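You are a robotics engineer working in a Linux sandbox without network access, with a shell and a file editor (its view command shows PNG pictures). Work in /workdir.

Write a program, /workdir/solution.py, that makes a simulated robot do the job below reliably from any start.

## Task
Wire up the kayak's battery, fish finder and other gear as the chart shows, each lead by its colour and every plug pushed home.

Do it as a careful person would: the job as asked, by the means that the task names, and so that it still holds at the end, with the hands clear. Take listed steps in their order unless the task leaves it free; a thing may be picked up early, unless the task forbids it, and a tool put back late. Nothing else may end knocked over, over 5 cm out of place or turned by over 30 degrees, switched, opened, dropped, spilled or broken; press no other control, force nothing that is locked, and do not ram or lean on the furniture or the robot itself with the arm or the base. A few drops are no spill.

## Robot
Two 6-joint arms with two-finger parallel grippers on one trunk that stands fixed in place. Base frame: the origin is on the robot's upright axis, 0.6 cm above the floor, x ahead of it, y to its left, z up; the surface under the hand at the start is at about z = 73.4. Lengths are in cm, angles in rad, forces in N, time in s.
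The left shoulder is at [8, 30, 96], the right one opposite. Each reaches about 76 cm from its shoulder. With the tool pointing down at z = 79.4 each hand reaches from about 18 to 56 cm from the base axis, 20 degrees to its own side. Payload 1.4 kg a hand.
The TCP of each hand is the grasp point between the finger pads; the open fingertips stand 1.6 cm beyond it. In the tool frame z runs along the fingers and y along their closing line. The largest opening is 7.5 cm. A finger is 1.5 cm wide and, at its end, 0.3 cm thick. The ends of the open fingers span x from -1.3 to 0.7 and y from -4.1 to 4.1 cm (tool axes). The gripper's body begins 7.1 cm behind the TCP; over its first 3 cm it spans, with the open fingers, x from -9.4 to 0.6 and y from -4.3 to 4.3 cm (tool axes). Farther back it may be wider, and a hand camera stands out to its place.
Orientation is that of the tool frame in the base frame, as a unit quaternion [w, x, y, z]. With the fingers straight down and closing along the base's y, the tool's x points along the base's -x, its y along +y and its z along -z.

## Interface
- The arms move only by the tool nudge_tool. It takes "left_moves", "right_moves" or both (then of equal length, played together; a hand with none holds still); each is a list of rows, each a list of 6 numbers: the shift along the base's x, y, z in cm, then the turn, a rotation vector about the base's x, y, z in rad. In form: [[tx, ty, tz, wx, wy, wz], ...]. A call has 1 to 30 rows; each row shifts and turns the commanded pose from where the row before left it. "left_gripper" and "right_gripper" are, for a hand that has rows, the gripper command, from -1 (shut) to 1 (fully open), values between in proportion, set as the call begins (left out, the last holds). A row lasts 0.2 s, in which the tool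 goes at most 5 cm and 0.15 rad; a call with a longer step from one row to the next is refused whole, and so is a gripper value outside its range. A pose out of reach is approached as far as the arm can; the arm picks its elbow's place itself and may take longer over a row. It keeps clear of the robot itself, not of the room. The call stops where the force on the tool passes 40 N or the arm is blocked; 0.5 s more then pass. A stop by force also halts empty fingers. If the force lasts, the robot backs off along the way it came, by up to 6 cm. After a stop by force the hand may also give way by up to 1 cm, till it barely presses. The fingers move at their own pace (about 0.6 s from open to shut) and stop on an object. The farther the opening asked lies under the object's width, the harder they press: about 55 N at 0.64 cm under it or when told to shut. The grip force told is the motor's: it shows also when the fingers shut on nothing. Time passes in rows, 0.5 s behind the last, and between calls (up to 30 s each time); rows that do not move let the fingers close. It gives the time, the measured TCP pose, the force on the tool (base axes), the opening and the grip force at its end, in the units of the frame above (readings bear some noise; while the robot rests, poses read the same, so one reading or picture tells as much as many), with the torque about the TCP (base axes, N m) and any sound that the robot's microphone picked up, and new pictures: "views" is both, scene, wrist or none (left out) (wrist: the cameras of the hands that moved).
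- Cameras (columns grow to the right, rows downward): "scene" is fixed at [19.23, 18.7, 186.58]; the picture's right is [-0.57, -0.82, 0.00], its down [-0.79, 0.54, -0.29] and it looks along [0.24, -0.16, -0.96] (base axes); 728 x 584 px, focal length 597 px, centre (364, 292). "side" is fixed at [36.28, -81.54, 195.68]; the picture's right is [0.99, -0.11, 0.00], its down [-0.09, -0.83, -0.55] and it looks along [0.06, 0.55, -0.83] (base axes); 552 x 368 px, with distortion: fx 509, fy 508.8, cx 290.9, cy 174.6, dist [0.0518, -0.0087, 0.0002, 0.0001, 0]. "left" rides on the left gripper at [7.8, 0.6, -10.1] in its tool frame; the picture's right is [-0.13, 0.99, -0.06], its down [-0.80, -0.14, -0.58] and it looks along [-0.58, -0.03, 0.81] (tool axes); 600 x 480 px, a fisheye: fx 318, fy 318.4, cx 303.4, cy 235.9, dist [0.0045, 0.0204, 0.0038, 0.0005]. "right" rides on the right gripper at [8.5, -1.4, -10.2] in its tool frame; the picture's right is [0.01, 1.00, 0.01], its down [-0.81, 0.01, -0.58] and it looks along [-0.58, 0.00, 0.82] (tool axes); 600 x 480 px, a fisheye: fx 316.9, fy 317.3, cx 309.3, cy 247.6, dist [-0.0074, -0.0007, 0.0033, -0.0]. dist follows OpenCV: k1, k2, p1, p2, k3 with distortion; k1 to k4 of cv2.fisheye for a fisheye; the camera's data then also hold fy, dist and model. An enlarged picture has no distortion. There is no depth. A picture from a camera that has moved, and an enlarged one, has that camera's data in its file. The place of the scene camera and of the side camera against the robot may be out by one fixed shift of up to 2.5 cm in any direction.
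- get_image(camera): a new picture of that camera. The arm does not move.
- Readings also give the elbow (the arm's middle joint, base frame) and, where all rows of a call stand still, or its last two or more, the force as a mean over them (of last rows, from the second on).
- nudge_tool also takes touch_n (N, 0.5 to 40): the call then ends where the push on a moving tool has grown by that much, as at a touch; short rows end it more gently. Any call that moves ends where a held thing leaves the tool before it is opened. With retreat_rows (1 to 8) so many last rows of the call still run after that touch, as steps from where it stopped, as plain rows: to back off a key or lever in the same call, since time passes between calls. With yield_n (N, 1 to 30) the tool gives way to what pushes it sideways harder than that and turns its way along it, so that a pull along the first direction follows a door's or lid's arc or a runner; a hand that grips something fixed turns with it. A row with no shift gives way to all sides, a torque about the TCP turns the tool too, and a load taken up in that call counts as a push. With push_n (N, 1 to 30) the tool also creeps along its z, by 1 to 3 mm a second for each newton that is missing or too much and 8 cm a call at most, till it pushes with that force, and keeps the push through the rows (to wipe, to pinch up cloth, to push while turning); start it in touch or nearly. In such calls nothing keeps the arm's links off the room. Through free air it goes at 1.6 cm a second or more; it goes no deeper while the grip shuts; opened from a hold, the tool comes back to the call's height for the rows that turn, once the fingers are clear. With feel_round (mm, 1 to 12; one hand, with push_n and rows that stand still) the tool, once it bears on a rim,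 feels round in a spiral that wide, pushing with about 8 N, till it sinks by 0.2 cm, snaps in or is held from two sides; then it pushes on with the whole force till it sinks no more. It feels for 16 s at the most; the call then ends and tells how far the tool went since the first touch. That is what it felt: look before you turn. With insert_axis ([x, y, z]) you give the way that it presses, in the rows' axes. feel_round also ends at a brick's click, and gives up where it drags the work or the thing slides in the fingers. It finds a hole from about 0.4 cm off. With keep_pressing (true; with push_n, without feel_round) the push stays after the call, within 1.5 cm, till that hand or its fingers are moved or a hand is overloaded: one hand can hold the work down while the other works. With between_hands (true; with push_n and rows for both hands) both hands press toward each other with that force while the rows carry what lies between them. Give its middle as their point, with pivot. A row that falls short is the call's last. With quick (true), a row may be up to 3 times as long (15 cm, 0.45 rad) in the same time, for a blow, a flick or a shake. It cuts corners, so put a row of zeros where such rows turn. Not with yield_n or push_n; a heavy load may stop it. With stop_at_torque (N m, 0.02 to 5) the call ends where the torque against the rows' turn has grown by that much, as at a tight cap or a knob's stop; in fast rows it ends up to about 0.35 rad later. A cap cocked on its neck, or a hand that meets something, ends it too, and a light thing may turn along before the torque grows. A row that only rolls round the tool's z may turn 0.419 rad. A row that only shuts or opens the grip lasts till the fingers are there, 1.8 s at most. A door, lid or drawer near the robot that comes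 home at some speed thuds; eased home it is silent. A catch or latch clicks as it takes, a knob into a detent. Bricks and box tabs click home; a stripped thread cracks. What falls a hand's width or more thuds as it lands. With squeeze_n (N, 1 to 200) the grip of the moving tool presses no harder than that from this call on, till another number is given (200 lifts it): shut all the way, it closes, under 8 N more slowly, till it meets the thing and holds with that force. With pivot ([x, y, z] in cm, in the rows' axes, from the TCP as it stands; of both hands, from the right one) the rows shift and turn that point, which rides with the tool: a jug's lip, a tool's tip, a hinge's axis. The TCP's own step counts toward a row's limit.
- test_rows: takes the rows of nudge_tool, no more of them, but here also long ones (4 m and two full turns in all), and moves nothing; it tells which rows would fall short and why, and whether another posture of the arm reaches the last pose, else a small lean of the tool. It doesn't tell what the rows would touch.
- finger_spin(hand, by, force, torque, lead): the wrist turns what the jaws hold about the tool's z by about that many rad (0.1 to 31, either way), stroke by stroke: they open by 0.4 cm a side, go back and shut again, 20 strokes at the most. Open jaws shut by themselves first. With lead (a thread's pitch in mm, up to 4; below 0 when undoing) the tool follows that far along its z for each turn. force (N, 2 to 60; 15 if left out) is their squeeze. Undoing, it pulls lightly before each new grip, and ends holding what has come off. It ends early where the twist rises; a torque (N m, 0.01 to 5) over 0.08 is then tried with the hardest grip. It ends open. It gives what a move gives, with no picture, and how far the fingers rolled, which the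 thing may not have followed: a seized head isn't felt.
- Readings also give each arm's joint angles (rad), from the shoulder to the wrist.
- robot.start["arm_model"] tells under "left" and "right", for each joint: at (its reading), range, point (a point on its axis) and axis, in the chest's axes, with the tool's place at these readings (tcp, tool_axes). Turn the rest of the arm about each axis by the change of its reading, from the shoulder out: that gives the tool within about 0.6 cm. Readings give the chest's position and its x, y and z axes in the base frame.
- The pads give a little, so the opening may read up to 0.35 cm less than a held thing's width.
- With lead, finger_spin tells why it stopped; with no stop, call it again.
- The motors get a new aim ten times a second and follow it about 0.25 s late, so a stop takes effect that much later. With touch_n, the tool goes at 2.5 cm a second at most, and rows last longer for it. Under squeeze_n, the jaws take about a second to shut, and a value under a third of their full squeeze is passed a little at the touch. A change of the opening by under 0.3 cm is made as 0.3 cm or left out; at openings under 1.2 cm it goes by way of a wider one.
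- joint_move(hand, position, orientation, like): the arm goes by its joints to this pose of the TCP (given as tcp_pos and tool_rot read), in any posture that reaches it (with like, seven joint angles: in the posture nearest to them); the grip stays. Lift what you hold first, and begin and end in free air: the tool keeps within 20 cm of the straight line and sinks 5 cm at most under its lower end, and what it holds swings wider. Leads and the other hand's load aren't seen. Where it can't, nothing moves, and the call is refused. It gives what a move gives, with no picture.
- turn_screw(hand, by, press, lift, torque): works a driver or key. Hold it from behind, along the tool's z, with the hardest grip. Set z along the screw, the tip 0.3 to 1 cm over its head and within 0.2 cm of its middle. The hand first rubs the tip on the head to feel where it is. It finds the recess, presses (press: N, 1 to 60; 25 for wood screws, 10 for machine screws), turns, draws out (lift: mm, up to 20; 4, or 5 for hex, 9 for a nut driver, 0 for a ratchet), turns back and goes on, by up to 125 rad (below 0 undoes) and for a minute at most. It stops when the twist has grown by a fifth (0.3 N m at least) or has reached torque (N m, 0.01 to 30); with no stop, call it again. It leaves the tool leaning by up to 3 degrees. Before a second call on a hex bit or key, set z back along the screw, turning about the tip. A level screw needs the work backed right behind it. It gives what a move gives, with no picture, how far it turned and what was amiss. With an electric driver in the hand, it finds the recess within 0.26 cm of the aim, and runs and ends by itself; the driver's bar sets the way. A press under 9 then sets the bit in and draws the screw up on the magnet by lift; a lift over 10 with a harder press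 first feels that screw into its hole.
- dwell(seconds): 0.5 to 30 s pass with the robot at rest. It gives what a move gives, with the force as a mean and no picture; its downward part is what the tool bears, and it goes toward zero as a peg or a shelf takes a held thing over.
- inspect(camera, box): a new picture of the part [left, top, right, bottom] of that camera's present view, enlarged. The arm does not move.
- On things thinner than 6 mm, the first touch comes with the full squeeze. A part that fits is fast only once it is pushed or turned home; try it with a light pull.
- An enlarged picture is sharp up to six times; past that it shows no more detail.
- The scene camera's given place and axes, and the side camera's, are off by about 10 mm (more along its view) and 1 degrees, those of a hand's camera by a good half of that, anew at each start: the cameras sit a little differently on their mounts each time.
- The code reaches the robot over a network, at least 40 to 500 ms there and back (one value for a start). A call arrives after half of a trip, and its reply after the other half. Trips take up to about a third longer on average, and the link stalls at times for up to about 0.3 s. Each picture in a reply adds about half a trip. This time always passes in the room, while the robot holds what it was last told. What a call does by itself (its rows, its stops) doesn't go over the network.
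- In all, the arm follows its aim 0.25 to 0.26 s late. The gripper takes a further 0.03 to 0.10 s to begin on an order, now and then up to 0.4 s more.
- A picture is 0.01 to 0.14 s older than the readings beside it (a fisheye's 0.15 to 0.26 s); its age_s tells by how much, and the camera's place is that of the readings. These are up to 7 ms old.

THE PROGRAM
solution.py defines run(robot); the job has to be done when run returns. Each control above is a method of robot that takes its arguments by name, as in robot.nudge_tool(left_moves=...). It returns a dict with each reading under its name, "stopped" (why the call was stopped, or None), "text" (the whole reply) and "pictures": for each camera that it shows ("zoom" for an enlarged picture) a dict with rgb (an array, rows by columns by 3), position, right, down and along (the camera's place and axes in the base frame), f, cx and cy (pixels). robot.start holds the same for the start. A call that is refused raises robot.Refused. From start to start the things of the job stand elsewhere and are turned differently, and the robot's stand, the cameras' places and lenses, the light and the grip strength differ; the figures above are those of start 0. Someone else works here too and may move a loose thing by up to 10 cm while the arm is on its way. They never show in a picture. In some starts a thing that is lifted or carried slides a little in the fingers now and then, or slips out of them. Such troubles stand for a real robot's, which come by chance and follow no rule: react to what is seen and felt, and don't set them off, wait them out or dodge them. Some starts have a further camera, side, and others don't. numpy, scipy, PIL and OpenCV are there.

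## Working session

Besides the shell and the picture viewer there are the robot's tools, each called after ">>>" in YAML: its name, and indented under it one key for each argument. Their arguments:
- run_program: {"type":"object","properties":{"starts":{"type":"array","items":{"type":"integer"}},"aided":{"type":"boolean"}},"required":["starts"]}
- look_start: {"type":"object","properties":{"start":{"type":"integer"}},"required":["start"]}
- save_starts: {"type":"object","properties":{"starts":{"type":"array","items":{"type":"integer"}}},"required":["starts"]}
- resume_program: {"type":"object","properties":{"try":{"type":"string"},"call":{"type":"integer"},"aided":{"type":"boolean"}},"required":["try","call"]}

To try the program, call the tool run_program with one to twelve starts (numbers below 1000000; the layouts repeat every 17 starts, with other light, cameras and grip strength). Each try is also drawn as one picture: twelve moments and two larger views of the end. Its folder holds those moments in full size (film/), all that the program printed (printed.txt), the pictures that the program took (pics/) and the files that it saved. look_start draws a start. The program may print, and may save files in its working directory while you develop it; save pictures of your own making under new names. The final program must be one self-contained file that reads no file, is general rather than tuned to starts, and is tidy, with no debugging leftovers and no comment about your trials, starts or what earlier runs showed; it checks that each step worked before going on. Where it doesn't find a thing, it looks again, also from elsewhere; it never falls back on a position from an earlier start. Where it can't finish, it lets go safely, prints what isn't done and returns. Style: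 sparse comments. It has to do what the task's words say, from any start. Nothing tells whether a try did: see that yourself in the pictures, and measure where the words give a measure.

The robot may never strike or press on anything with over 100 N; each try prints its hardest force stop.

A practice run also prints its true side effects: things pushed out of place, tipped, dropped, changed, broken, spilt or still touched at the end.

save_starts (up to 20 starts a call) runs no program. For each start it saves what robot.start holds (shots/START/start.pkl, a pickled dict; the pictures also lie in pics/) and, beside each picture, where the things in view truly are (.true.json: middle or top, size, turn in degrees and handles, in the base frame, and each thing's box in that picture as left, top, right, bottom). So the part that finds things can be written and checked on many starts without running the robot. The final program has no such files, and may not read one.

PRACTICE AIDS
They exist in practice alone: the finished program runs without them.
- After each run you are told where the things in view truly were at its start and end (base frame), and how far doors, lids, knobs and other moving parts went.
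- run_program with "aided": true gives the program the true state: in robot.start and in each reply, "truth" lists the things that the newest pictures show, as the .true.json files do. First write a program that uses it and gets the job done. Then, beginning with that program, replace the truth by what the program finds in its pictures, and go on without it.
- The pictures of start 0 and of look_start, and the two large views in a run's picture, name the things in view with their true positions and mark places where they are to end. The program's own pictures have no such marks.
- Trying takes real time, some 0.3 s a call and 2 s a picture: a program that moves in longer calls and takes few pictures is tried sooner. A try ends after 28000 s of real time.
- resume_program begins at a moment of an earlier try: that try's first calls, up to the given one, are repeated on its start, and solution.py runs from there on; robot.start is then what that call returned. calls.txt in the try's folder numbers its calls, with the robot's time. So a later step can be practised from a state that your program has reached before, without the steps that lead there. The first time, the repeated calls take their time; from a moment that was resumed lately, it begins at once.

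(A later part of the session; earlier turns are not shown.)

```bash
cd /workdir && cat src/p4*.py src/p5*.py
```

```text
# ---------------------------------------------------------------- plugs

PLUG_FACE, PLUG_TIP, PLUG_TAIL = 1.35, 2.23, -2.28  # from the middle of its coloured body
PIN = PLUG_TIP - PLUG_FACE
COLOURS = ['red', 'white', 'blue', 'green', 'yellow']
TRACE_STEP = 0.75


class Plug:
    """A plug: the middle of its body, and its axis towards the pin."""
    radius = 0.75

    def __init__(self, colour, centre, axis, scale, score=0.0):
        self.colour, self.centre, self.axis, self.scale, self.score = colour, centre, unit(axis), scale, score

    def at(self, along):
        return self.centre + np.multiply.outer(along, self.axis) * self.scale

    def moved(self, pose):
        return type(self)(self.colour, place(pose, self.centre), pose[:3, :3] @ self.axis, self.scale, self.score)


class Stretch(Plug):
    """A short stretch of a lead's cable, which can be taken like a plug."""
    radius = 0.24


def tint(logs, colour):
    r, g, b = np.moveaxis(logs, -1, 0)
    if colour == 'red':
        return r - np.maximum(g, b) - 0.3 * np.maximum(g - b, 0)
    if colour == 'yellow':
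        return np.minimum(r, g) - b - np.maximum(g - r, 0)
    if colour == 'green':
        return 1.5 * (g - np.maximum(r, b))
    if colour == 'blue':
        return 1.5 * (b - np.maximum(r, g))
    return 1.5 * logs.min(-1) - 0.7 * logs.max(-1) - 3.6


def plug_edges(facing):
    """Edge samples of a plug whose axis has this cosine to the line of sight.

    Columns: along the axis, sideways, bulge; the outward normal, sideways and ahead; 1 on the boot, 0 on the body.
    """
    def arc(along, radius, bulge, outward, boot, count):
        t = (np.arange(count) + 0.5) * np.pi / count
        normal = unit(np.c_[abs(facing) * np.cos(t) * bulge, np.sin(t)]) * outward
        return np.c_[np.full(count, along), radius * np.cos(t), radius * np.sin(t) * bulge, normal, np.full(count, boot)]

    def flanks(ends, radii, boot, count):
        return [[along, radius * way, 0, way, 0, boot] for way in (1, -1)
                for along, radius in np.linspace([ends[0], radii[0]], [ends[1], radii[1]], count)]

    end_on = abs(facing) > 0.88
    behind = 1 if facing > 0 else -1
    edges = [flanks((-0.85, 1.15), (0.75, 0.75), 0, 3 if end_on else 7),
             arc(*((1.25, 0.75) if abs(facing) > 0.7 else (1.35, 0.65)), 1, 1, 0, 12 if end_on else 8),
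             arc(*((-0.95, 0.75) if end_on else (-1.35, 0.56)), -1, -1, 0, 8 if end_on else 4),
             flanks((-2.15, -1.6), (0.32, 0.4), 1, 2 if end_on else 3),
             arc(-1.35, 0.43, behind, 1, 1, 10 if end_on else 5),
             arc(-2.28, 0.24, behind, -1, 1, 6 if end_on else 3)]
    return np.concatenate(edges)


def plug_scores(view, plug, centres, axes, reach):
    """How well each trial pose's edges show in a view, 0 to 1, comparing the picture reach cm to either side."""
    edges = plug_edges(np.mean(axes @ unit(plug.centre - view.origin)))
    sight = unit(centres - view.origin)[:, None]
    axes = axes[:, None]
    side = unit(np.cross(axes, sight))
    ahead = np.cross(sight, side)
    bulge = np.cross(axes, side) * np.sign(np.sum(axes * sight, -1, keepdims=True))
    points = centres[:, None] + (edges[:, :1] * axes + edges[:, 1:2] * side + edges[:, 2:3] * bulge) * plug.scale
    outward = (edges[:, 3:4] * side + edges[:, 4:5] * ahead) * reach
    logs = view.logs(reach * view.pixels_per_cm(plug.centre) * 0.7)
    inner, outer = view.sample(points - outward, logs), view.sample(points + outward, logs)
    boot = edges[:, 5] > 0
    rise = np.where(boot, outer.max(-1) - inner.max(-1), tint(inner, plug.colour) - tint(outer, plug.colour))
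    marks = 0.75 * np.tanh(rise / np.where(boot, 0.5, 0.3)) + 0.25 * np.tanh(norm(inner - outer) / 0.4)
    body, tail = marks[:, ~boot].mean(1), marks[:, boot].mean(1)
    return 0.45 * body + 0.25 * tail + 0.3 * np.minimum(body, tail)


def fit_plug(views, plug, up, spread, reaches):
    """The best pose near a guess. Spread: cm along, beside and above it, then its swing and tilt in rad."""
    side = unit(np.cross(up, plug.axis))
    basis = np.array([plug.axis, side, np.cross(plug.axis, side)])
    noise = np.random.default_rng(0)
    best, shape = np.zeros(5), np.eye(5)
    for reach in np.repeat(reaches, 3):
        trials = best + noise.standard_normal((400, 5)) @ np.linalg.cholesky(shape).T
        trials[0] = best
        changes = trials * spread
        centres, axes = plug.centre + changes[:, :3] @ basis, unit(plug.axis + changes[:, 3:] @ basis[1:])
        scores = np.array([plug_scores(view, plug, centres, axes, reach) for view in views])
        order = np.argsort(0.004 * np.sum(trials ** 2, 1) - scores.sum(0))
        best, shape = trials[order[0]], 1.5 * np.cov(trials[order[:30]].T) + 1e-4 * np.eye(5)
    return Plug(plug.colour, centres[order[0]], axes[order[0]], plug.scale, scores[:, order[0]].min())


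def fit_held(views, held):
    """A plug between the fingers, in the tool frame, from its collar and its nose as they show from behind."""
    side = np.array([0, 1.0, 0])
    top = np.cross(held.axis, side)
    rises, asides = np.linspace(-0.8, 0.8, 81), np.linspace(-0.44, 0.44, 45)
    shifts = rises[:, None, None] * top + (asides[:, None] - held.centre[1]) * side
    rear = front = 0
    for view in views:
        tool = view.arm.pose_at(view.joints)
        logs = view.logs(0.015 * view.pixels_per_cm(place(tool, held.centre)))

        def rim(along, radius, angles):
            spokes = (np.outer(np.sin(angles), side) + np.outer(np.cos(angles), top)) * held.scale
            return [view.sample(place(tool, held.at(along) + shifts.reshape(-1, 1, 3) + spokes * (radius + d)),
                                logs).reshape(*shifts.shape[:2], -1, 3) for d in (-0.04, 0.04)]

        boot, collar = rim(-1.35, 0.43, np.linspace(-1.7, 1.7, 28))
        edge, shoulder = rim(-1.35, 0.56, np.linspace(-1.7, 1.7, 28))
        nose, beyond = rim(1.25, 0.75, np.linspace(-0.55, 0.55, 16) - 0.15 * view.arm.camera[1, 3])
        rear += np.mean(np.tanh((collar.max(-1) - boot.max(-1)) / 0.4) + 0.6 * np.tanh(norm(edge - shoulder) / 0.4)
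                        - np.tanh(norm(edge - collar) / 0.3), -1) / len(views)
        front += np.mean(0.6 * np.tanh(norm(nose - beyond) / 0.5)
                         + 0.5 * np.tanh((tint(nose, held.colour) - tint(beyond, held.colour)) / 0.25), -1) / len(views)
    unlikely = (0.7 * rises[:, None] ** 2 + 1.3 * (rises[:, None] - rises) ** 2)[..., None] + 1.5 * asides ** 2
    i, j, k = np.unravel_index(np.argmax(rear[:, None] + front - unlikely), unlikely.shape)
    tail, nose = held.at(-PLUG_FACE) + shifts[i, k], held.at(PLUG_FACE) + shifts[j, k]
    return Plug(held.colour, (tail + nose) / 2, nose - tail, held.scale, rear[i, k])


def body_colour(view, plug):
    """The colour that a view shows on a plug's body, or None if its boot is not dark."""
    side = unit(np.cross(plug.axis, plug.centre - view.origin))
    spots = plug.at(np.linspace(-0.5, 1.1, 7))[:, None] + np.linspace(-0.4, 0.4, 5)[:, None] * side
    body = np.median(view.sample(spots, view.logs(0.6)), (0, 1))
    boot = view.sample(plug.at(np.linspace(-2.2, -1.4, 7))[None], view.logs(0.6)).max(-1).min()
    if body.max() - boot < 0.15:
        return None
    strengths = {colour: tint(body, colour) for colour in ('red', 'green', 'blue')}
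    strengths.update(yellow=tint(body, 'yellow') - 0.15, white=0.25)
    return max(strengths, key=strengths.get)


def level_grid(centre, half, cell):
    """Points on a level, as a picture from above."""
    xs, ys = (np.arange(-h, h, cell) for h in half)
    return centre + np.stack(np.broadcast_arrays(xs[:, None], ys, 0.0), -1)


def spot_plugs(view, colour, grid, free, scale):
    """Plugs of a colour that lie on the free part of a level grid, best first."""
    cell = grid[0, 1, 1] - grid[0, 0, 1]
    strength = tint(view.sample(grid, view.logs(cell * view.pixels_per_cm(grid.mean((0, 1))) / 2)), colour)

    def opened(width):
        return cv2.morphologyEx(strength, cv2.MORPH_OPEN,
                                cv2.getStructuringElement(cv2.MORPH_ELLIPSE, (int(width / cell) | 1,) * 2))

    blobs = cv2.GaussianBlur(opened(0.9) - opened(3.2), (0, 0), 0.45 / cell)
    peaks = (blobs == cv2.dilate(blobs, np.ones((int(1.5 / cell),) * 2))) & (blobs > 0.06) & free & view.shows(grid, 6)
    headings = np.array([heading(yaw) for yaw in range(0, 360, 10)])
    found = []
    for centre in grid[peaks][np.argsort(-blobs[peaks])[:16]]:
        axes = np.tile(headings, (3, 1))
        centres = centre + axes * np.repeat([-0.3, 0, 0.3], len(headings))[:, None]
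        scores = plug_scores(view, Plug(colour, centre, UP, scale), centres, axes, 0.25)
        if scores.max() > 0.27:
            guess = Plug(colour, centres[scores.argmax()], axes[scores.argmax()], scale)
            plug = fit_plug([view], guess, UP, [0.3, 0.3, 0.05, 0.2, 0.05], [0.2])
            if plug.score > 0.48 and body_colour(view, plug) == colour:
                found.append(plug)
    return sorted(found, key=lambda plug: -plug.score)


class Clutter:
    """Where views show leads on a level grid."""

    def __init__(self, views, grid):
        self.grid, self.cell = grid, grid[0, 1, 1] - grid[0, 0, 1]
        self.strength = {colour: np.zeros(grid.shape[:2], np.float32) for colour in COLOURS}
        self.distances = {}
        ranges = np.array([norm(grid - view.origin) + 999 * ~view.shows(grid) for view in views])
        for view, near in zip(views, ranges < np.minimum(ranges.min(0) + 12, 999)):
            logs = view.sample(grid, view.logs(0.06 * view.pixels_per_cm(grid.mean((0, 1)))))
            for colour, strength in self.strength.items():
                seen = tint(logs, colour)
                if colour == 'white':
                    seen = np.minimum(seen - self.usual(seen), 0.1 + 3 * (logs.mean(-1) - self.usual(logs.mean(-1))))
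                else:
                    seen -= self.usual(seen).clip(-0.1 * (colour == 'blue'))
                np.maximum(strength, seen * near, out=strength)
        coloured = np.max([self.strength[colour] for colour in COLOURS if colour != 'white'], 0)
        coloured = cv2.dilate(coloured, np.ones((int(0.3 / self.cell) | 1,) * 2))
        self.strength['white'] -= (coloured - 0.2).clip(0, self.strength['white'])

    def usual(self, image):
        low = np.median(image) - 2
        return cv2.medianBlur(((image - low) * 64 + 0.5).clip(0, 255).astype(np.uint8), int(6 / self.cell) | 1) / 64 + low

    def at(self, image, points):
        cells = (points - self.grid[0, 0])[..., :2] / self.cell
        return ndimage.map_coordinates(image, np.moveaxis(cells, -1, 0), order=1)

    def mask(self, colours):
        strengths = np.array([self.strength[colour] for colour in COLOURS])
        mask = (strengths.max(0) > 0.24) & np.isin(COLOURS, colours)[strengths.argmax(0)]
        _, labels, stats, _ = cv2.connectedComponentsWithStats(mask.astype(np.uint8))
        return mask & (norm(stats[:, [cv2.CC_STAT_WIDTH, cv2.CC_STAT_HEIGHT]]) * self.cell > 2.5)[labels]

    def room(self, points, colour):
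        """Each point's distance from the leads of the other colours."""
        if colour not in self.distances:
            free = ~self.mask([other for other in COLOURS if other != colour])
            self.distances[colour] = cv2.distanceTransform(free.astype(np.uint8), cv2.DIST_L2, 5).clip(0, 999) * self.cell
        return self.at(self.distances[colour], points)

    def cable_marks(self, colour, points, ahead):
        left, middle, right = (self.at(self.strength[colour], points + np.cross(UP, ahead) * aside)
                               for aside in (0.55, 0, -0.55))
        ridge = middle - 0.7 * np.maximum(left, right) - 0.3 * np.minimum(left, right)
        return np.tanh(ridge / 0.22).clip(0) + 0.2 * middle.clip(0, 1)

    def fit_stretch(self, stretch):
        """The stretch of cable that lies nearest a guess."""
        aside, swing = (values.reshape(-1, 1) for values in np.mgrid[-1.8:1.8:73j, -0.5:0.5:11j])
        side = np.cross(UP, stretch.axis)
        centres, axes = stretch.centre + aside * side, unit(stretch.axis + swing * side)
        scores = np.mean([self.cable_marks(stretch.colour, centres + axes * along + side * off, axes)
                          for along in np.linspace(-1, 1, 7) for off in (-0.15, 0.15)], 0)
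        best = np.argmax(scores - 0.04 * aside[:, 0] ** 2)
        return Stretch(stretch.colour, centres[best], axes[best], stretch.scale, scores[best])

    def trace(self, colour, start, direction):
        """The course of a cable from a point on, in steps of TRACE_STEP."""
        points = start + np.outer(np.linspace(-0.4, 0.4, 5), unit(np.cross(UP, direction)))
        paths, angles = points[:, None], np.full(5, np.radians(yaw_of(direction)))
        scores, peaks, best, course = np.zeros(5), np.zeros(5), 0, paths[2]
        bends = np.array([-0.5, -0.28, -0.12, 0, 0.12, 0.28, 0.5])
        while len(paths) and paths.shape[1] < 110:
            angles = (angles[:, None] + bends).ravel()
            parents = np.repeat(np.arange(len(paths)), len(bends))
            ahead = np.c_[np.cos(angles), np.sin(angles), 0 * angles]
            points = paths[parents, -1] + ahead * TRACE_STEP
            scores = (scores[:, None] - bends ** 2).ravel() + self.cable_marks(colour, points, ahead) - 0.55
            peaks = np.maximum(peaks[parents], scores)
            order = np.argsort(-scores)[:500]
            cells = np.round(np.c_[points[:, :2], angles][order] / 0.2)
            order = order[np.sort(np.unique(cells, axis=0, return_index=True)[1])][:120]
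            order = order[scores[order] > np.maximum(peaks[order], best - 2) - 3.8]
            paths = np.concatenate([paths[parents[order]], points[order, None]], 1)
            angles, scores, peaks = angles[order], scores[order], peaks[order]
            if len(scores) and scores[0] > best:
                best, course = scores[0], paths[0]
        return course

    def longest(self, colour, where):
        """The longest course of a cable that shows on a part of the grid."""
        points = self.grid[self.mask([colour]) & where]
        course = max((self.trace(colour, point, heading(yaw)) for point in points[::len(points) // 8 + 1]
                      for yaw in range(0, 180, 45)), key=len, default=points)
        return self.trace(colour, course[-1], course[-4] - course[-1]) if len(course) > 4 else course

# ---------------------------------------------------------------- the gear and the room round it

CHART = {
    'red': (('battery', 'FINDER'), ('fish finder', 'POWER')),
    'white': (('battery', 'LIGHT'), ('stern light', 'LIGHT')),
    'blue': (('battery', 'PUMP'), ('livewell pump', 'PUMP')),
    'green': (('battery', 'SOLAR'), ('solar panel', 'SOLAR')),
    'yellow': (('fish finder', 'SONAR'), ('transducer', 'SONAR')),
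}
PORT_HEIGHT, PORT_PITCH = 4.0, 4.71
SPARE_CABLE = 19  # by about this much a lead is longer than the way between its ports

# Each device, left to right, with its ports and its bulk. A box is given from the middle of the ports:
# half its width, its front and back, its bottom and top over the bench.
DEVICES = {
    'transducer': (['SONAR'], [(2.1, 0, 4.5, 0, 6.6), (3.5, 0, 4.5, 0, 0.6), (1.5, 1.3, 13, 0, 10.5)]),
    'fish finder': (['SONAR', 'POWER'], [(5.8, 0, 6, 0, 6.6), (7.2, 0, 6, 0, 0.6), (6.2, 0.6, 7, 6, 15.5)]),
    'battery': (['FINDER', 'LIGHT', 'PUMP', 'SOLAR'],
                [(10.8, 0, 13, 0, 12), (11.1, -0.35, 13.4, 12, 14), (6, 5, 8, 14, 17.6)]),
    'solar panel': (['SOLAR'],
                    [(2.1, 0, 4.5, 0, 6.6), (3.5, 0, 4.5, 0, 0.6), (4.8, 0, 4, 6.6, 11), (4.8, 2, 10, 11, 19)]),
    'livewell pump': (['PUMP'], [(2.5, 0, 7.5, 0, 11), (3.9, 0, 5, 0, 0.6), (2, 0.6, 4.5, 11, 14.5)]),
    'stern light': (['LIGHT'], [(2.1, 0, 4.5, 0, 6.6), (3.5, 0, 4.5, 0, 0.6), (1.7, 0.5, 4, 6, 28)]),
}


class Port:
    def __init__(self, device, word, centre, inward):
        self.device, self.word, self.centre, self.inward = device, word, centre, inward
        self.colour = None  # of the plug that is in it
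        self.home = False
        self.misses = 0
        self.presses = 0  # that its plug is still to get
        self.doubts = 0  # how often pictures disagreed with what the hands found

    def __str__(self):
        return f'{self.device} {self.word}'


def inward_of(centres):
    along = np.linalg.svd((centres - centres.mean(0)) * [1, 1, 0])[2][0]
    return np.cross(along * np.sign(along[1]), UP)


def across_and_into(ports, points):
    offsets = points - np.mean([port.centre for port in ports], 0)
    x, y, _ = ports[0].inward
    return np.abs(offsets @ [y, -x, 0]), offsets @ [x, y, 0]


def port_row(rings):
    """The ten ports from left to right: the battery's four, evenly spaced, between six on one line."""
    rings = np.reshape(sorted(rings, key=lambda ring: -ring[1]), (-1, 3))
    if len(rings) >= 10:
        rings = rings[np.abs(rings[:, 2] - np.median(rings[:, 2])) < 1]
    for row in map(np.array, itertools.combinations(rings[:16], 10)):
        fixed, steps = row[[0, 1, 2, 7, 8, 9]], np.diff(row[3:7], axis=0)
        if (np.ptp(fixed @ inward_of(fixed)) < 1.2 and norm(steps - steps.mean(0)).max() < 0.6
                and abs(norm(steps).mean() / PORT_PITCH - 1) < 0.2 and norm(np.diff(row, axis=0)).min() > 3):
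            return row
    return None


class Board:
    """The devices on the bench."""

    def __init__(self, row):
        fixed = row[[0, 1, 2, 7, 8, 9]]
        self.middle, self.inward = fixed.mean(0), inward_of(fixed)
        self.scale = norm(row[3] - row[6]) / 3 / PORT_PITCH
        self.level = np.polyfit(row[:, 1], row[:, 2] - PORT_HEIGHT * self.scale, 1)
        names = [(device, word) for device, (words, _) in DEVICES.items() for word in words]
        self.ports = {name: Port(*name, centre, inward_of(row[3:7]) if name[0] == 'battery' else self.inward)
                      for name, centre in zip(names, row)}

    def ports_of(self, device):
        return [port for port in self.ports.values() if port.device == device]

    def ports_for(self, colour):
        return [self.ports[name] for name in CHART[colour]]

    def root(self, colour):
        """Where a lead's cable leaves the plug that is plugged in, if one is."""
        return next((self.seated_plug(port, colour).at(PLUG_TAIL) for port in self.ports_for(colour) if port.colour), None)

    def lead_length(self, colour):
        a, b = self.ports_for(colour)
        return norm(a.centre - b.centre) + SPARE_CABLE

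    def turn_due(self, end, port):
        """By how many rad a plug has to be turned to its port so that its lead does not coil."""
        anchors = [other for other in self.ports_for(end.colour) if other.colour]
        if not anchors:
            return np.arctan2(np.cross(end.plug.axis, port.inward)[2], end.plug.axis @ port.inward)
        ways = np.array([-self.inward, *np.diff(end.cable[::-4], axis=0), end.plug.axis])
        yaws = np.unwrap(np.arctan2(ways[:, 1], ways[:, 0]))
        half_turn = np.pi * np.sign(anchors[0].centre[1] - port.centre[1])
        return half_turn + np.radians(yaw_of(port.inward) - yaw_of(self.inward)) - (yaws[-1] - yaws[0])

    def height(self, points):
        return points[..., 2] - np.polyval(self.level, points[..., 1])

    def at_height(self, point, height):
        return point + UP * (height - self.height(point))

    def front(self, points):
        """How far points lie in front of the fixed devices."""
        return (self.middle - points) @ self.inward

    def beyond(self, points):
        """How far points lie outside the safe part of the bench."""
        last = self.ports['stern light', 'LIGHT'].centre
        return np.maximum(self.front(points) - 19, (points - last) @ np.cross(self.inward, UP) - 12).clip(0)

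    def open_bench(self, points):
        """Whether points on the bench lie where no device covers or hides them."""
        hidden = self.front(points) < -14
        for device, (_, boxes) in DEVICES.items():
            aside, depth = across_and_into(self.ports_of(device), points)
            hidden |= (depth > -0.3) & (aside < boxes[1][0] * self.scale + 0.3 + 0.4 * depth)
        return ~hidden

    def grid(self, height):
        return level_grid(self.at_height(self.middle * [1, 0, 1] - [9, 0, 0], height), (27, 68), 0.125)

    def seated_plug(self, port, colour, gap=0.0):
        return Plug(colour, port.centre - port.inward * (PLUG_FACE * self.scale + gap), port.inward, self.scale)

    def loose_plugs(self, view, colour, grid):
        """The plugs of a colour that a view shows lying on a level grid."""
        seats = [self.seated_plug(port, colour).at(-0.5) for port in self.ports_for(colour) if port.colour]
        return [plug for plug in spot_plugs(view, colour, grid, self.open_bench(grid) & (self.beyond(grid) < 6), self.scale)
                if all(norm(np.cross(seat - view.origin, unit(plug.centre - view.origin))) > 2 for seat in seats)
                and self.clearance(np.linspace(plug.centre, view.origin, 50)).min() > -0.8]

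    def clearance(self, points):
        """Each point's distance from the devices and from the plugs in them."""
        bulks = [(self.ports_of(device), boxes) for device, (_, boxes) in DEVICES.items()]
        bulks += [([port], [(0.75, -4.5, 0, 3.2, 4.8)]) for port in self.ports.values() if port.colour]
        nearest, heights = np.inf, self.height(points)
        for ports, boxes in bulks:
            aside, depth = across_and_into(ports, points)
            for half, front, back, bottom, top in np.array(boxes) * self.scale:
                beyond = np.array([aside - half, np.maximum(front - depth, depth - back),
                                   np.maximum(bottom - heights, heights - top)])
                nearest = np.minimum(nearest, np.sqrt(np.sum(beyond.clip(0) ** 2, 0)) + beyond.max(0).clip(None, 0))
        return nearest

    def follow_battery(self, views):
        """Finds the battery's ports anew if it has been moved, and tells whether it has."""
        ports = self.ports_of('battery')
        centres = np.array([port.centre for port in ports])
        middle, cell = centres.mean(0), 0.2
        grid = level_grid(middle, (18, 22), cell)
        marks = np.max([ring_marks(view, grid, ports[0].inward, RING_RADIUS * self.scale) for view in views], 0)
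        shifts = level_grid(np.zeros(3), (13, 13), cell)
        turns = [turn(UP * angle) for angle in np.linspace(-0.6, 0.6, 61)]
        scores = np.zeros((len(turns),) + shifts.shape[:2])
        for score, turned in zip(scores, turns):
            for centre in middle + (centres - middle) @ turned.T:
                cells = (centre + shifts - grid[0, 0])[..., 1::-1] / cell
                score += cv2.remap(marks, cells.astype(np.float32), None, cv2.INTER_LINEAR) / 4
        if scores.max() < max(0.3, 1.12 * scores[27:34, norm(shifts) < 0.9].max()):
            return False
        k, i, j = np.unravel_index(scores.argmax(), scores.shape)
        for port in ports:
            port.centre, port.inward = middle + shifts[i, j] + turns[k] @ (port.centre - middle), turns[k] @ port.inward
        return True


class End:
    """A lead's loose end: its plug (of score 0 if it is only guessed) and the cable's course from there."""

    def __init__(self, plug, cable):
        self.plug, self.cable, self.colour = plug, cable, plug.colour

    def stretch(self, k):
        return Stretch(self.colour, self.cable[k], self.cable[k - 2] - self.cable[k + 2], self.plug.scale)


class Scene:
    """What views from above show of the leads."""

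    def __init__(self, board, views):
        self.board, self.views = board, views
        self.clutter = Clutter(views, board.grid(0.3))
        self.free = board.open_bench(self.clutter.grid)
        self.clutter.strength['white'] *= self.free

    def loose_ends(self, colour, mistaken):
        board, clutter, grid = self.board, self.clutter, self.board.grid(0.7 * self.board.scale)
        seated = [board.seated_plug(port, colour) for port in board.ports_for(colour) if port.colour]
        plugs = [plug for view in self.views for plug in board.loose_plugs(view, colour, grid) if not mistaken(plug)]
        ends = []
        for plug in sorted(plugs, key=lambda plug: -plug.score):
            if len(ends + seated) < 2 and all(norm(plug.centre - end.plug.centre) > 4.5 for end in ends):
                cable = clutter.trace(colour, plug.at(PLUG_TAIL) - UP * 0.45, -plug.axis)
                if plug.score > 0.65 and len(cable) > (7 if board.beyond(cable[-1]) > 2.5 else 14) or (
                        len(cable) > 14 and len(clutter.trace(colour, plug.at(1), plug.axis)) < 9):
                    ends.append(End(plug, cable))
        if len(ends + seated) == 2:
            return ends
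        cable = ends[0].cable if ends else self.cable_from(seated[0]) if seated else clutter.longest(colour, self.free)
        return ends + [self.far_end(colour, course) for course in (cable, cable[::-1])[:2 - len(ends + seated)]
                       if len(course) > 16]

    def far_end(self, colour, cable):
        """A guess at the end that a cable leads to. What hangs over the bench's edge is thought of as lying level."""
        board = self.board
        over = np.flatnonzero(board.beyond(cable[12:]) > 4.5)
        if len(over) or board.beyond(cable[-1]) > 3:
            cable = cable[:13 + over[0]] if len(over) else cable
            hidden = max(4, board.lead_length(colour) - 3 - TRACE_STEP * len(cable))
            cable = np.r_[cable, cable[-1] + np.outer(np.arange(TRACE_STEP, hidden, TRACE_STEP), unit(cable[-1] - cable[-7]))]
        return End(Plug(colour, cable[-2] + UP * 0.45, cable[-2] - cable[-7], board.scale), cable[-5::-1])

    def cable_from(self, plug):
        level = self.clutter.grid[0, 0, 2]
        return max((self.clutter.trace(plug.colour, view.on_level(view.project(plug.at(along)), level), -plug.axis)
                    for view in self.views for along in (-2.5, -4)), key=len)

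    def shows_seated(self, port, colour):
        """Whether a plug is seen in a port; None if no view shows the place."""
        plug = self.board.seated_plug(port, colour)
        views = [view for view in self.views if view.shows(plug.at(np.linspace(-2, 1.3, 5)), 5).all()
                 and abs(view.origin[1] - plug.centre[1]) < 32]
        scores = [fit_plug([view], plug, UP, [0.3, 0.3, 0.05, 0.03, 0.03], [0.2]).score for view in views]
        return bool(max(scores) > (0.52 if colour == 'white' else 0.29)) if scores else None


# ---------------------------------------------------------------- the room that an arm needs

TRUNK = [((0, -45, 78.5), (16.9, 45, 86)), ((0, -42, 86), (14, 42, 92))]  # opposite corners of its parts
OPENING = 2.3
FINGERTIPS = finger_points(OPENING)[:, :4].reshape(-1, 3)


def hand_points(opening):
    """Points on the outside of the fingers and of the gripper's body, in the tool frame."""
    fingers = finger_points(opening)
    backs = np.linspace(fingers[:, 16], fingers[:, 20], 9)
    body = itertools.product(np.linspace(-9.4, 0.6, 5), np.linspace(-4.3, 4.3, 5), (-7.1, -9))
    motor = [(-4.4 + 3 * np.cos(t), 3 * np.sin(t), z) for t in np.arange(8) * np.pi / 4 for z in (-12, -15, -18, -21)]
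    return np.array([*fingers.reshape(-1, 3), *backs.reshape(-1, 3), *body, *motor])


HAND = hand_points(OPENING)


def arm_clearance(board, arm, joints, held=None):
    """The least room between an arm or what it holds and the gear, the bench or the robot's trunk."""
    pose, pivots, _ = arm.chain(joints + arm.bend(joints))
    wrist = place(pose, [-4.4, 0, -16.6])
    camera = place(pose, np.linspace(arm.camera[:3, 3], [0, 0, -14], 4)[:3])
    parts = [(place(pose, HAND), 0), (camera, 1.3),
             (wrist + np.outer([0, 4, 7], unit(pivots[4] - wrist)), 3.6),
             (np.linspace(pivots[3], pivots[2], 9), 4.8)]
    if held:
        parts.append((held.moved(pose).at(np.array([-1.5, 0, 1.5])), held.radius))
    points = np.concatenate([part for part, _ in parts])
    radii = np.concatenate([np.full(len(part), radius) for part, radius in parts])
    trunk = np.min([np.max(np.maximum(low - points, points - high), 1) for low, high in TRUNK], 0)
    return min(np.min(board.clearance(points) - radii), np.min(trunk - 2.3 * (radii > 0)), board.height(camera[0]) - 1.5)
```

```bash
cd /workdir && cat ed.py && awk 'length>120 {print FILENAME":"FNR": "$0}' src/p[0-9]*.py; ls runs | tail -15; ls runs/037_start101 | head -30
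```

```text
def sub(f,a,b,n=1):
    p='/workdir/src/'+f;s=open(p).read()
    assert s.count(a)>=1,('missing',f,a[:60])
    open(p,'w').write(s.replace(a,b) if n==0 else s.replace(a,b,n))
def cut(f,a,b,new):
    p='/workdir/src/'+f;s=open(p).read();i=s.index(a);j=s.index(b,i+1) if b else len(s)
    open(p,'w').write(s[:i]+new+s[j:])
P1,P2,P3,P4,P5,P6,P7='p1_core.py p2_rig.py p3_ports.py p4_plugs.py p5_board.py p6_plan.py p7_job.py'.split()
src/p1_core.py:130:                 cv2.fillConvexPoly(self.fingers, cv2.convexHull(self.project(finger).clip(-9999, 9999).astype(np.int32)), 1)
src/p1_core.py:345:     fingers = np.array([[(x, way * (arm.opening / 2 + y), z) for z, thick, *xs in FINGER_END for x in xs for y in (0, thick)]
src/p4_plugs.py:49:         return np.c_[np.full(count, along), radius * np.cos(t), radius * np.sin(t) * bulge, normal, np.full(count, boot)]
src/p4_plugs.py:198:         return cv2.medianBlur(((image - low) * 64 + 0.5).clip(0, 255).astype(np.uint8), int(6 / self.cell) | 1) / 64 + low
src/p4_plugs.py:214:             self.distances[colour] = cv2.distanceTransform(free.astype(np.uint8), cv2.DIST_L2, 5).clip(0, 999) * self.cell
src/p5_board.py:84:         return next((self.seated_plug(port, colour).at(PLUG_TAIL) for port in self.ports_for(colour) if port.colour), None)
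src/p5_board.py:132:         return [plug for plug in spot_plugs(view, colour, grid, self.open_bench(grid) & (self.beyond(grid) < 6), self.scale)
src/p5_board.py:214:             cable = np.r_[cable, cable[-1] + np.outer(np.arange(TRACE_STEP, hidden, TRACE_STEP), unit(cable[-1] - cable[-7]))]
src/p5_board.py:263:     return min(np.min(board.clearance(points) - radii), np.min(trunk - 2.3 * (radii > 0)), board.height(camera[0]) - 1.5)
src/p6_plan.py:121:         for roll, reverse, lean, arm in itertools.product((0, -11, 11, -20, 20), (False, True), (15, 0, 35, 46), self.arms):
src/p6_plan.py:172:         cost += 4 * (2 - clutter.room(goals, end.colour)).clip(0) + 16 * (np.abs(board.turn_due(end, port) - twist) - 1.8).clip(0)
src/p6_plan.py:178:                    Plug(end.colour, board.at_height((centres[i] + dragged[i]) / 2, 0.75), axes[i] * [1, 1, 0], plug.scale))
src/p6_plan.py:204:         """The best way to hoist a lead that hangs from its port and swing it over the bench: (grasp, piece, its places)."""
src/p6_plan.py:215:                 return Stretch(end.colour, root + heading(bearing) * np.sqrt(leash ** 2 - up ** 2) + UP * up, heading(yaw), piece.scale)
src/p6_plan.py:220:             base = (0.7 * k + crowding(clutter, piece, 0) + 4 * setbacks(piece) + 20 * max(0, board.beyond(piece.centre) - 2)
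src/p6_plan.py:222:                     + np.sum(clutter.room(laid, end.colour) < 1.5) + 6 * ((other.centre - port.centre) @ places[-1].axis < 0))
src/p6_plan.py:240:         detours = [(0, 0), (0, 3), (0, 7), (2, 11)] if held else [(0, 0), (4, 0), (4, 4), (10, 0), (10, 6), (18, 4), (2, 9)]
src/p6_plan.py:261:         for most, lean, height, swing in itertools.product((0.6, 1), (0, -12, 12, 25, 40), (9, 13, 17), (0, -40, 40, -80, 80)):
src/p7_job.py:55:         """Looks down on a plug or cable from close by. Gives the view, the piece as it shows, and what lies round it."""
src/p7_job.py:66:             guesses = [Plug(best.colour, best.centre, turn(UP * swing) @ best.axis, best.scale) for swing in (-0.2, 0.2)]
src/p7_job.py:81:         return self.rig.zoom(arm, (centre + port.centre) / 2, 2.2 + norm(np.cross(centre - port.centre, port.inward)) / 2)
src/p7_job.py:174:             aim = shifted(self.before_port(arm, held, port, -0.15), np.cross(port.inward, UP) * across + UP * (up - 0.03))
src/p7_job.py:278:         """How late a lead should be wired. One that is begun or may slide off goes first, one that gives trouble waits."""
src/p7_job.py:324:             if (end.plug.score or not self.board.beyond(end.plug.centre)) and abs(self.board.turn_due(end, port)) < np.pi:
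src/p7_job.py:368:         undone = [f'the {colour} plug ' + (f'was not heard to snap home in {port}' if port.colour else f'is not in {port}')
034_start87
035_start79
036_start94
037_start101
037_start102
037_start104
037_start121
037_start91
037_start92
037_start93
037_start95
037_start96
037_start97
037_start98
037_start99
L.pkl
S108.pkl
S136.pkl
S142.pkl
S149.pkl
S168.pkl
S202.pkl
S219.pkl
S250.pkl
S267.pkl
S27.pkl
S283.pkl
S299.pkl
S330.pkl
S335.pkl
S341.pkl
S355.pkl
S382.pkl
S401.pkl
S437.pkl
S455.pkl
S483.pkl
S501.pkl
S508.pkl
S526.pkl
S532.pkl
S539.pkl
S557.pkl
S576.pkl
S58.pkl
```

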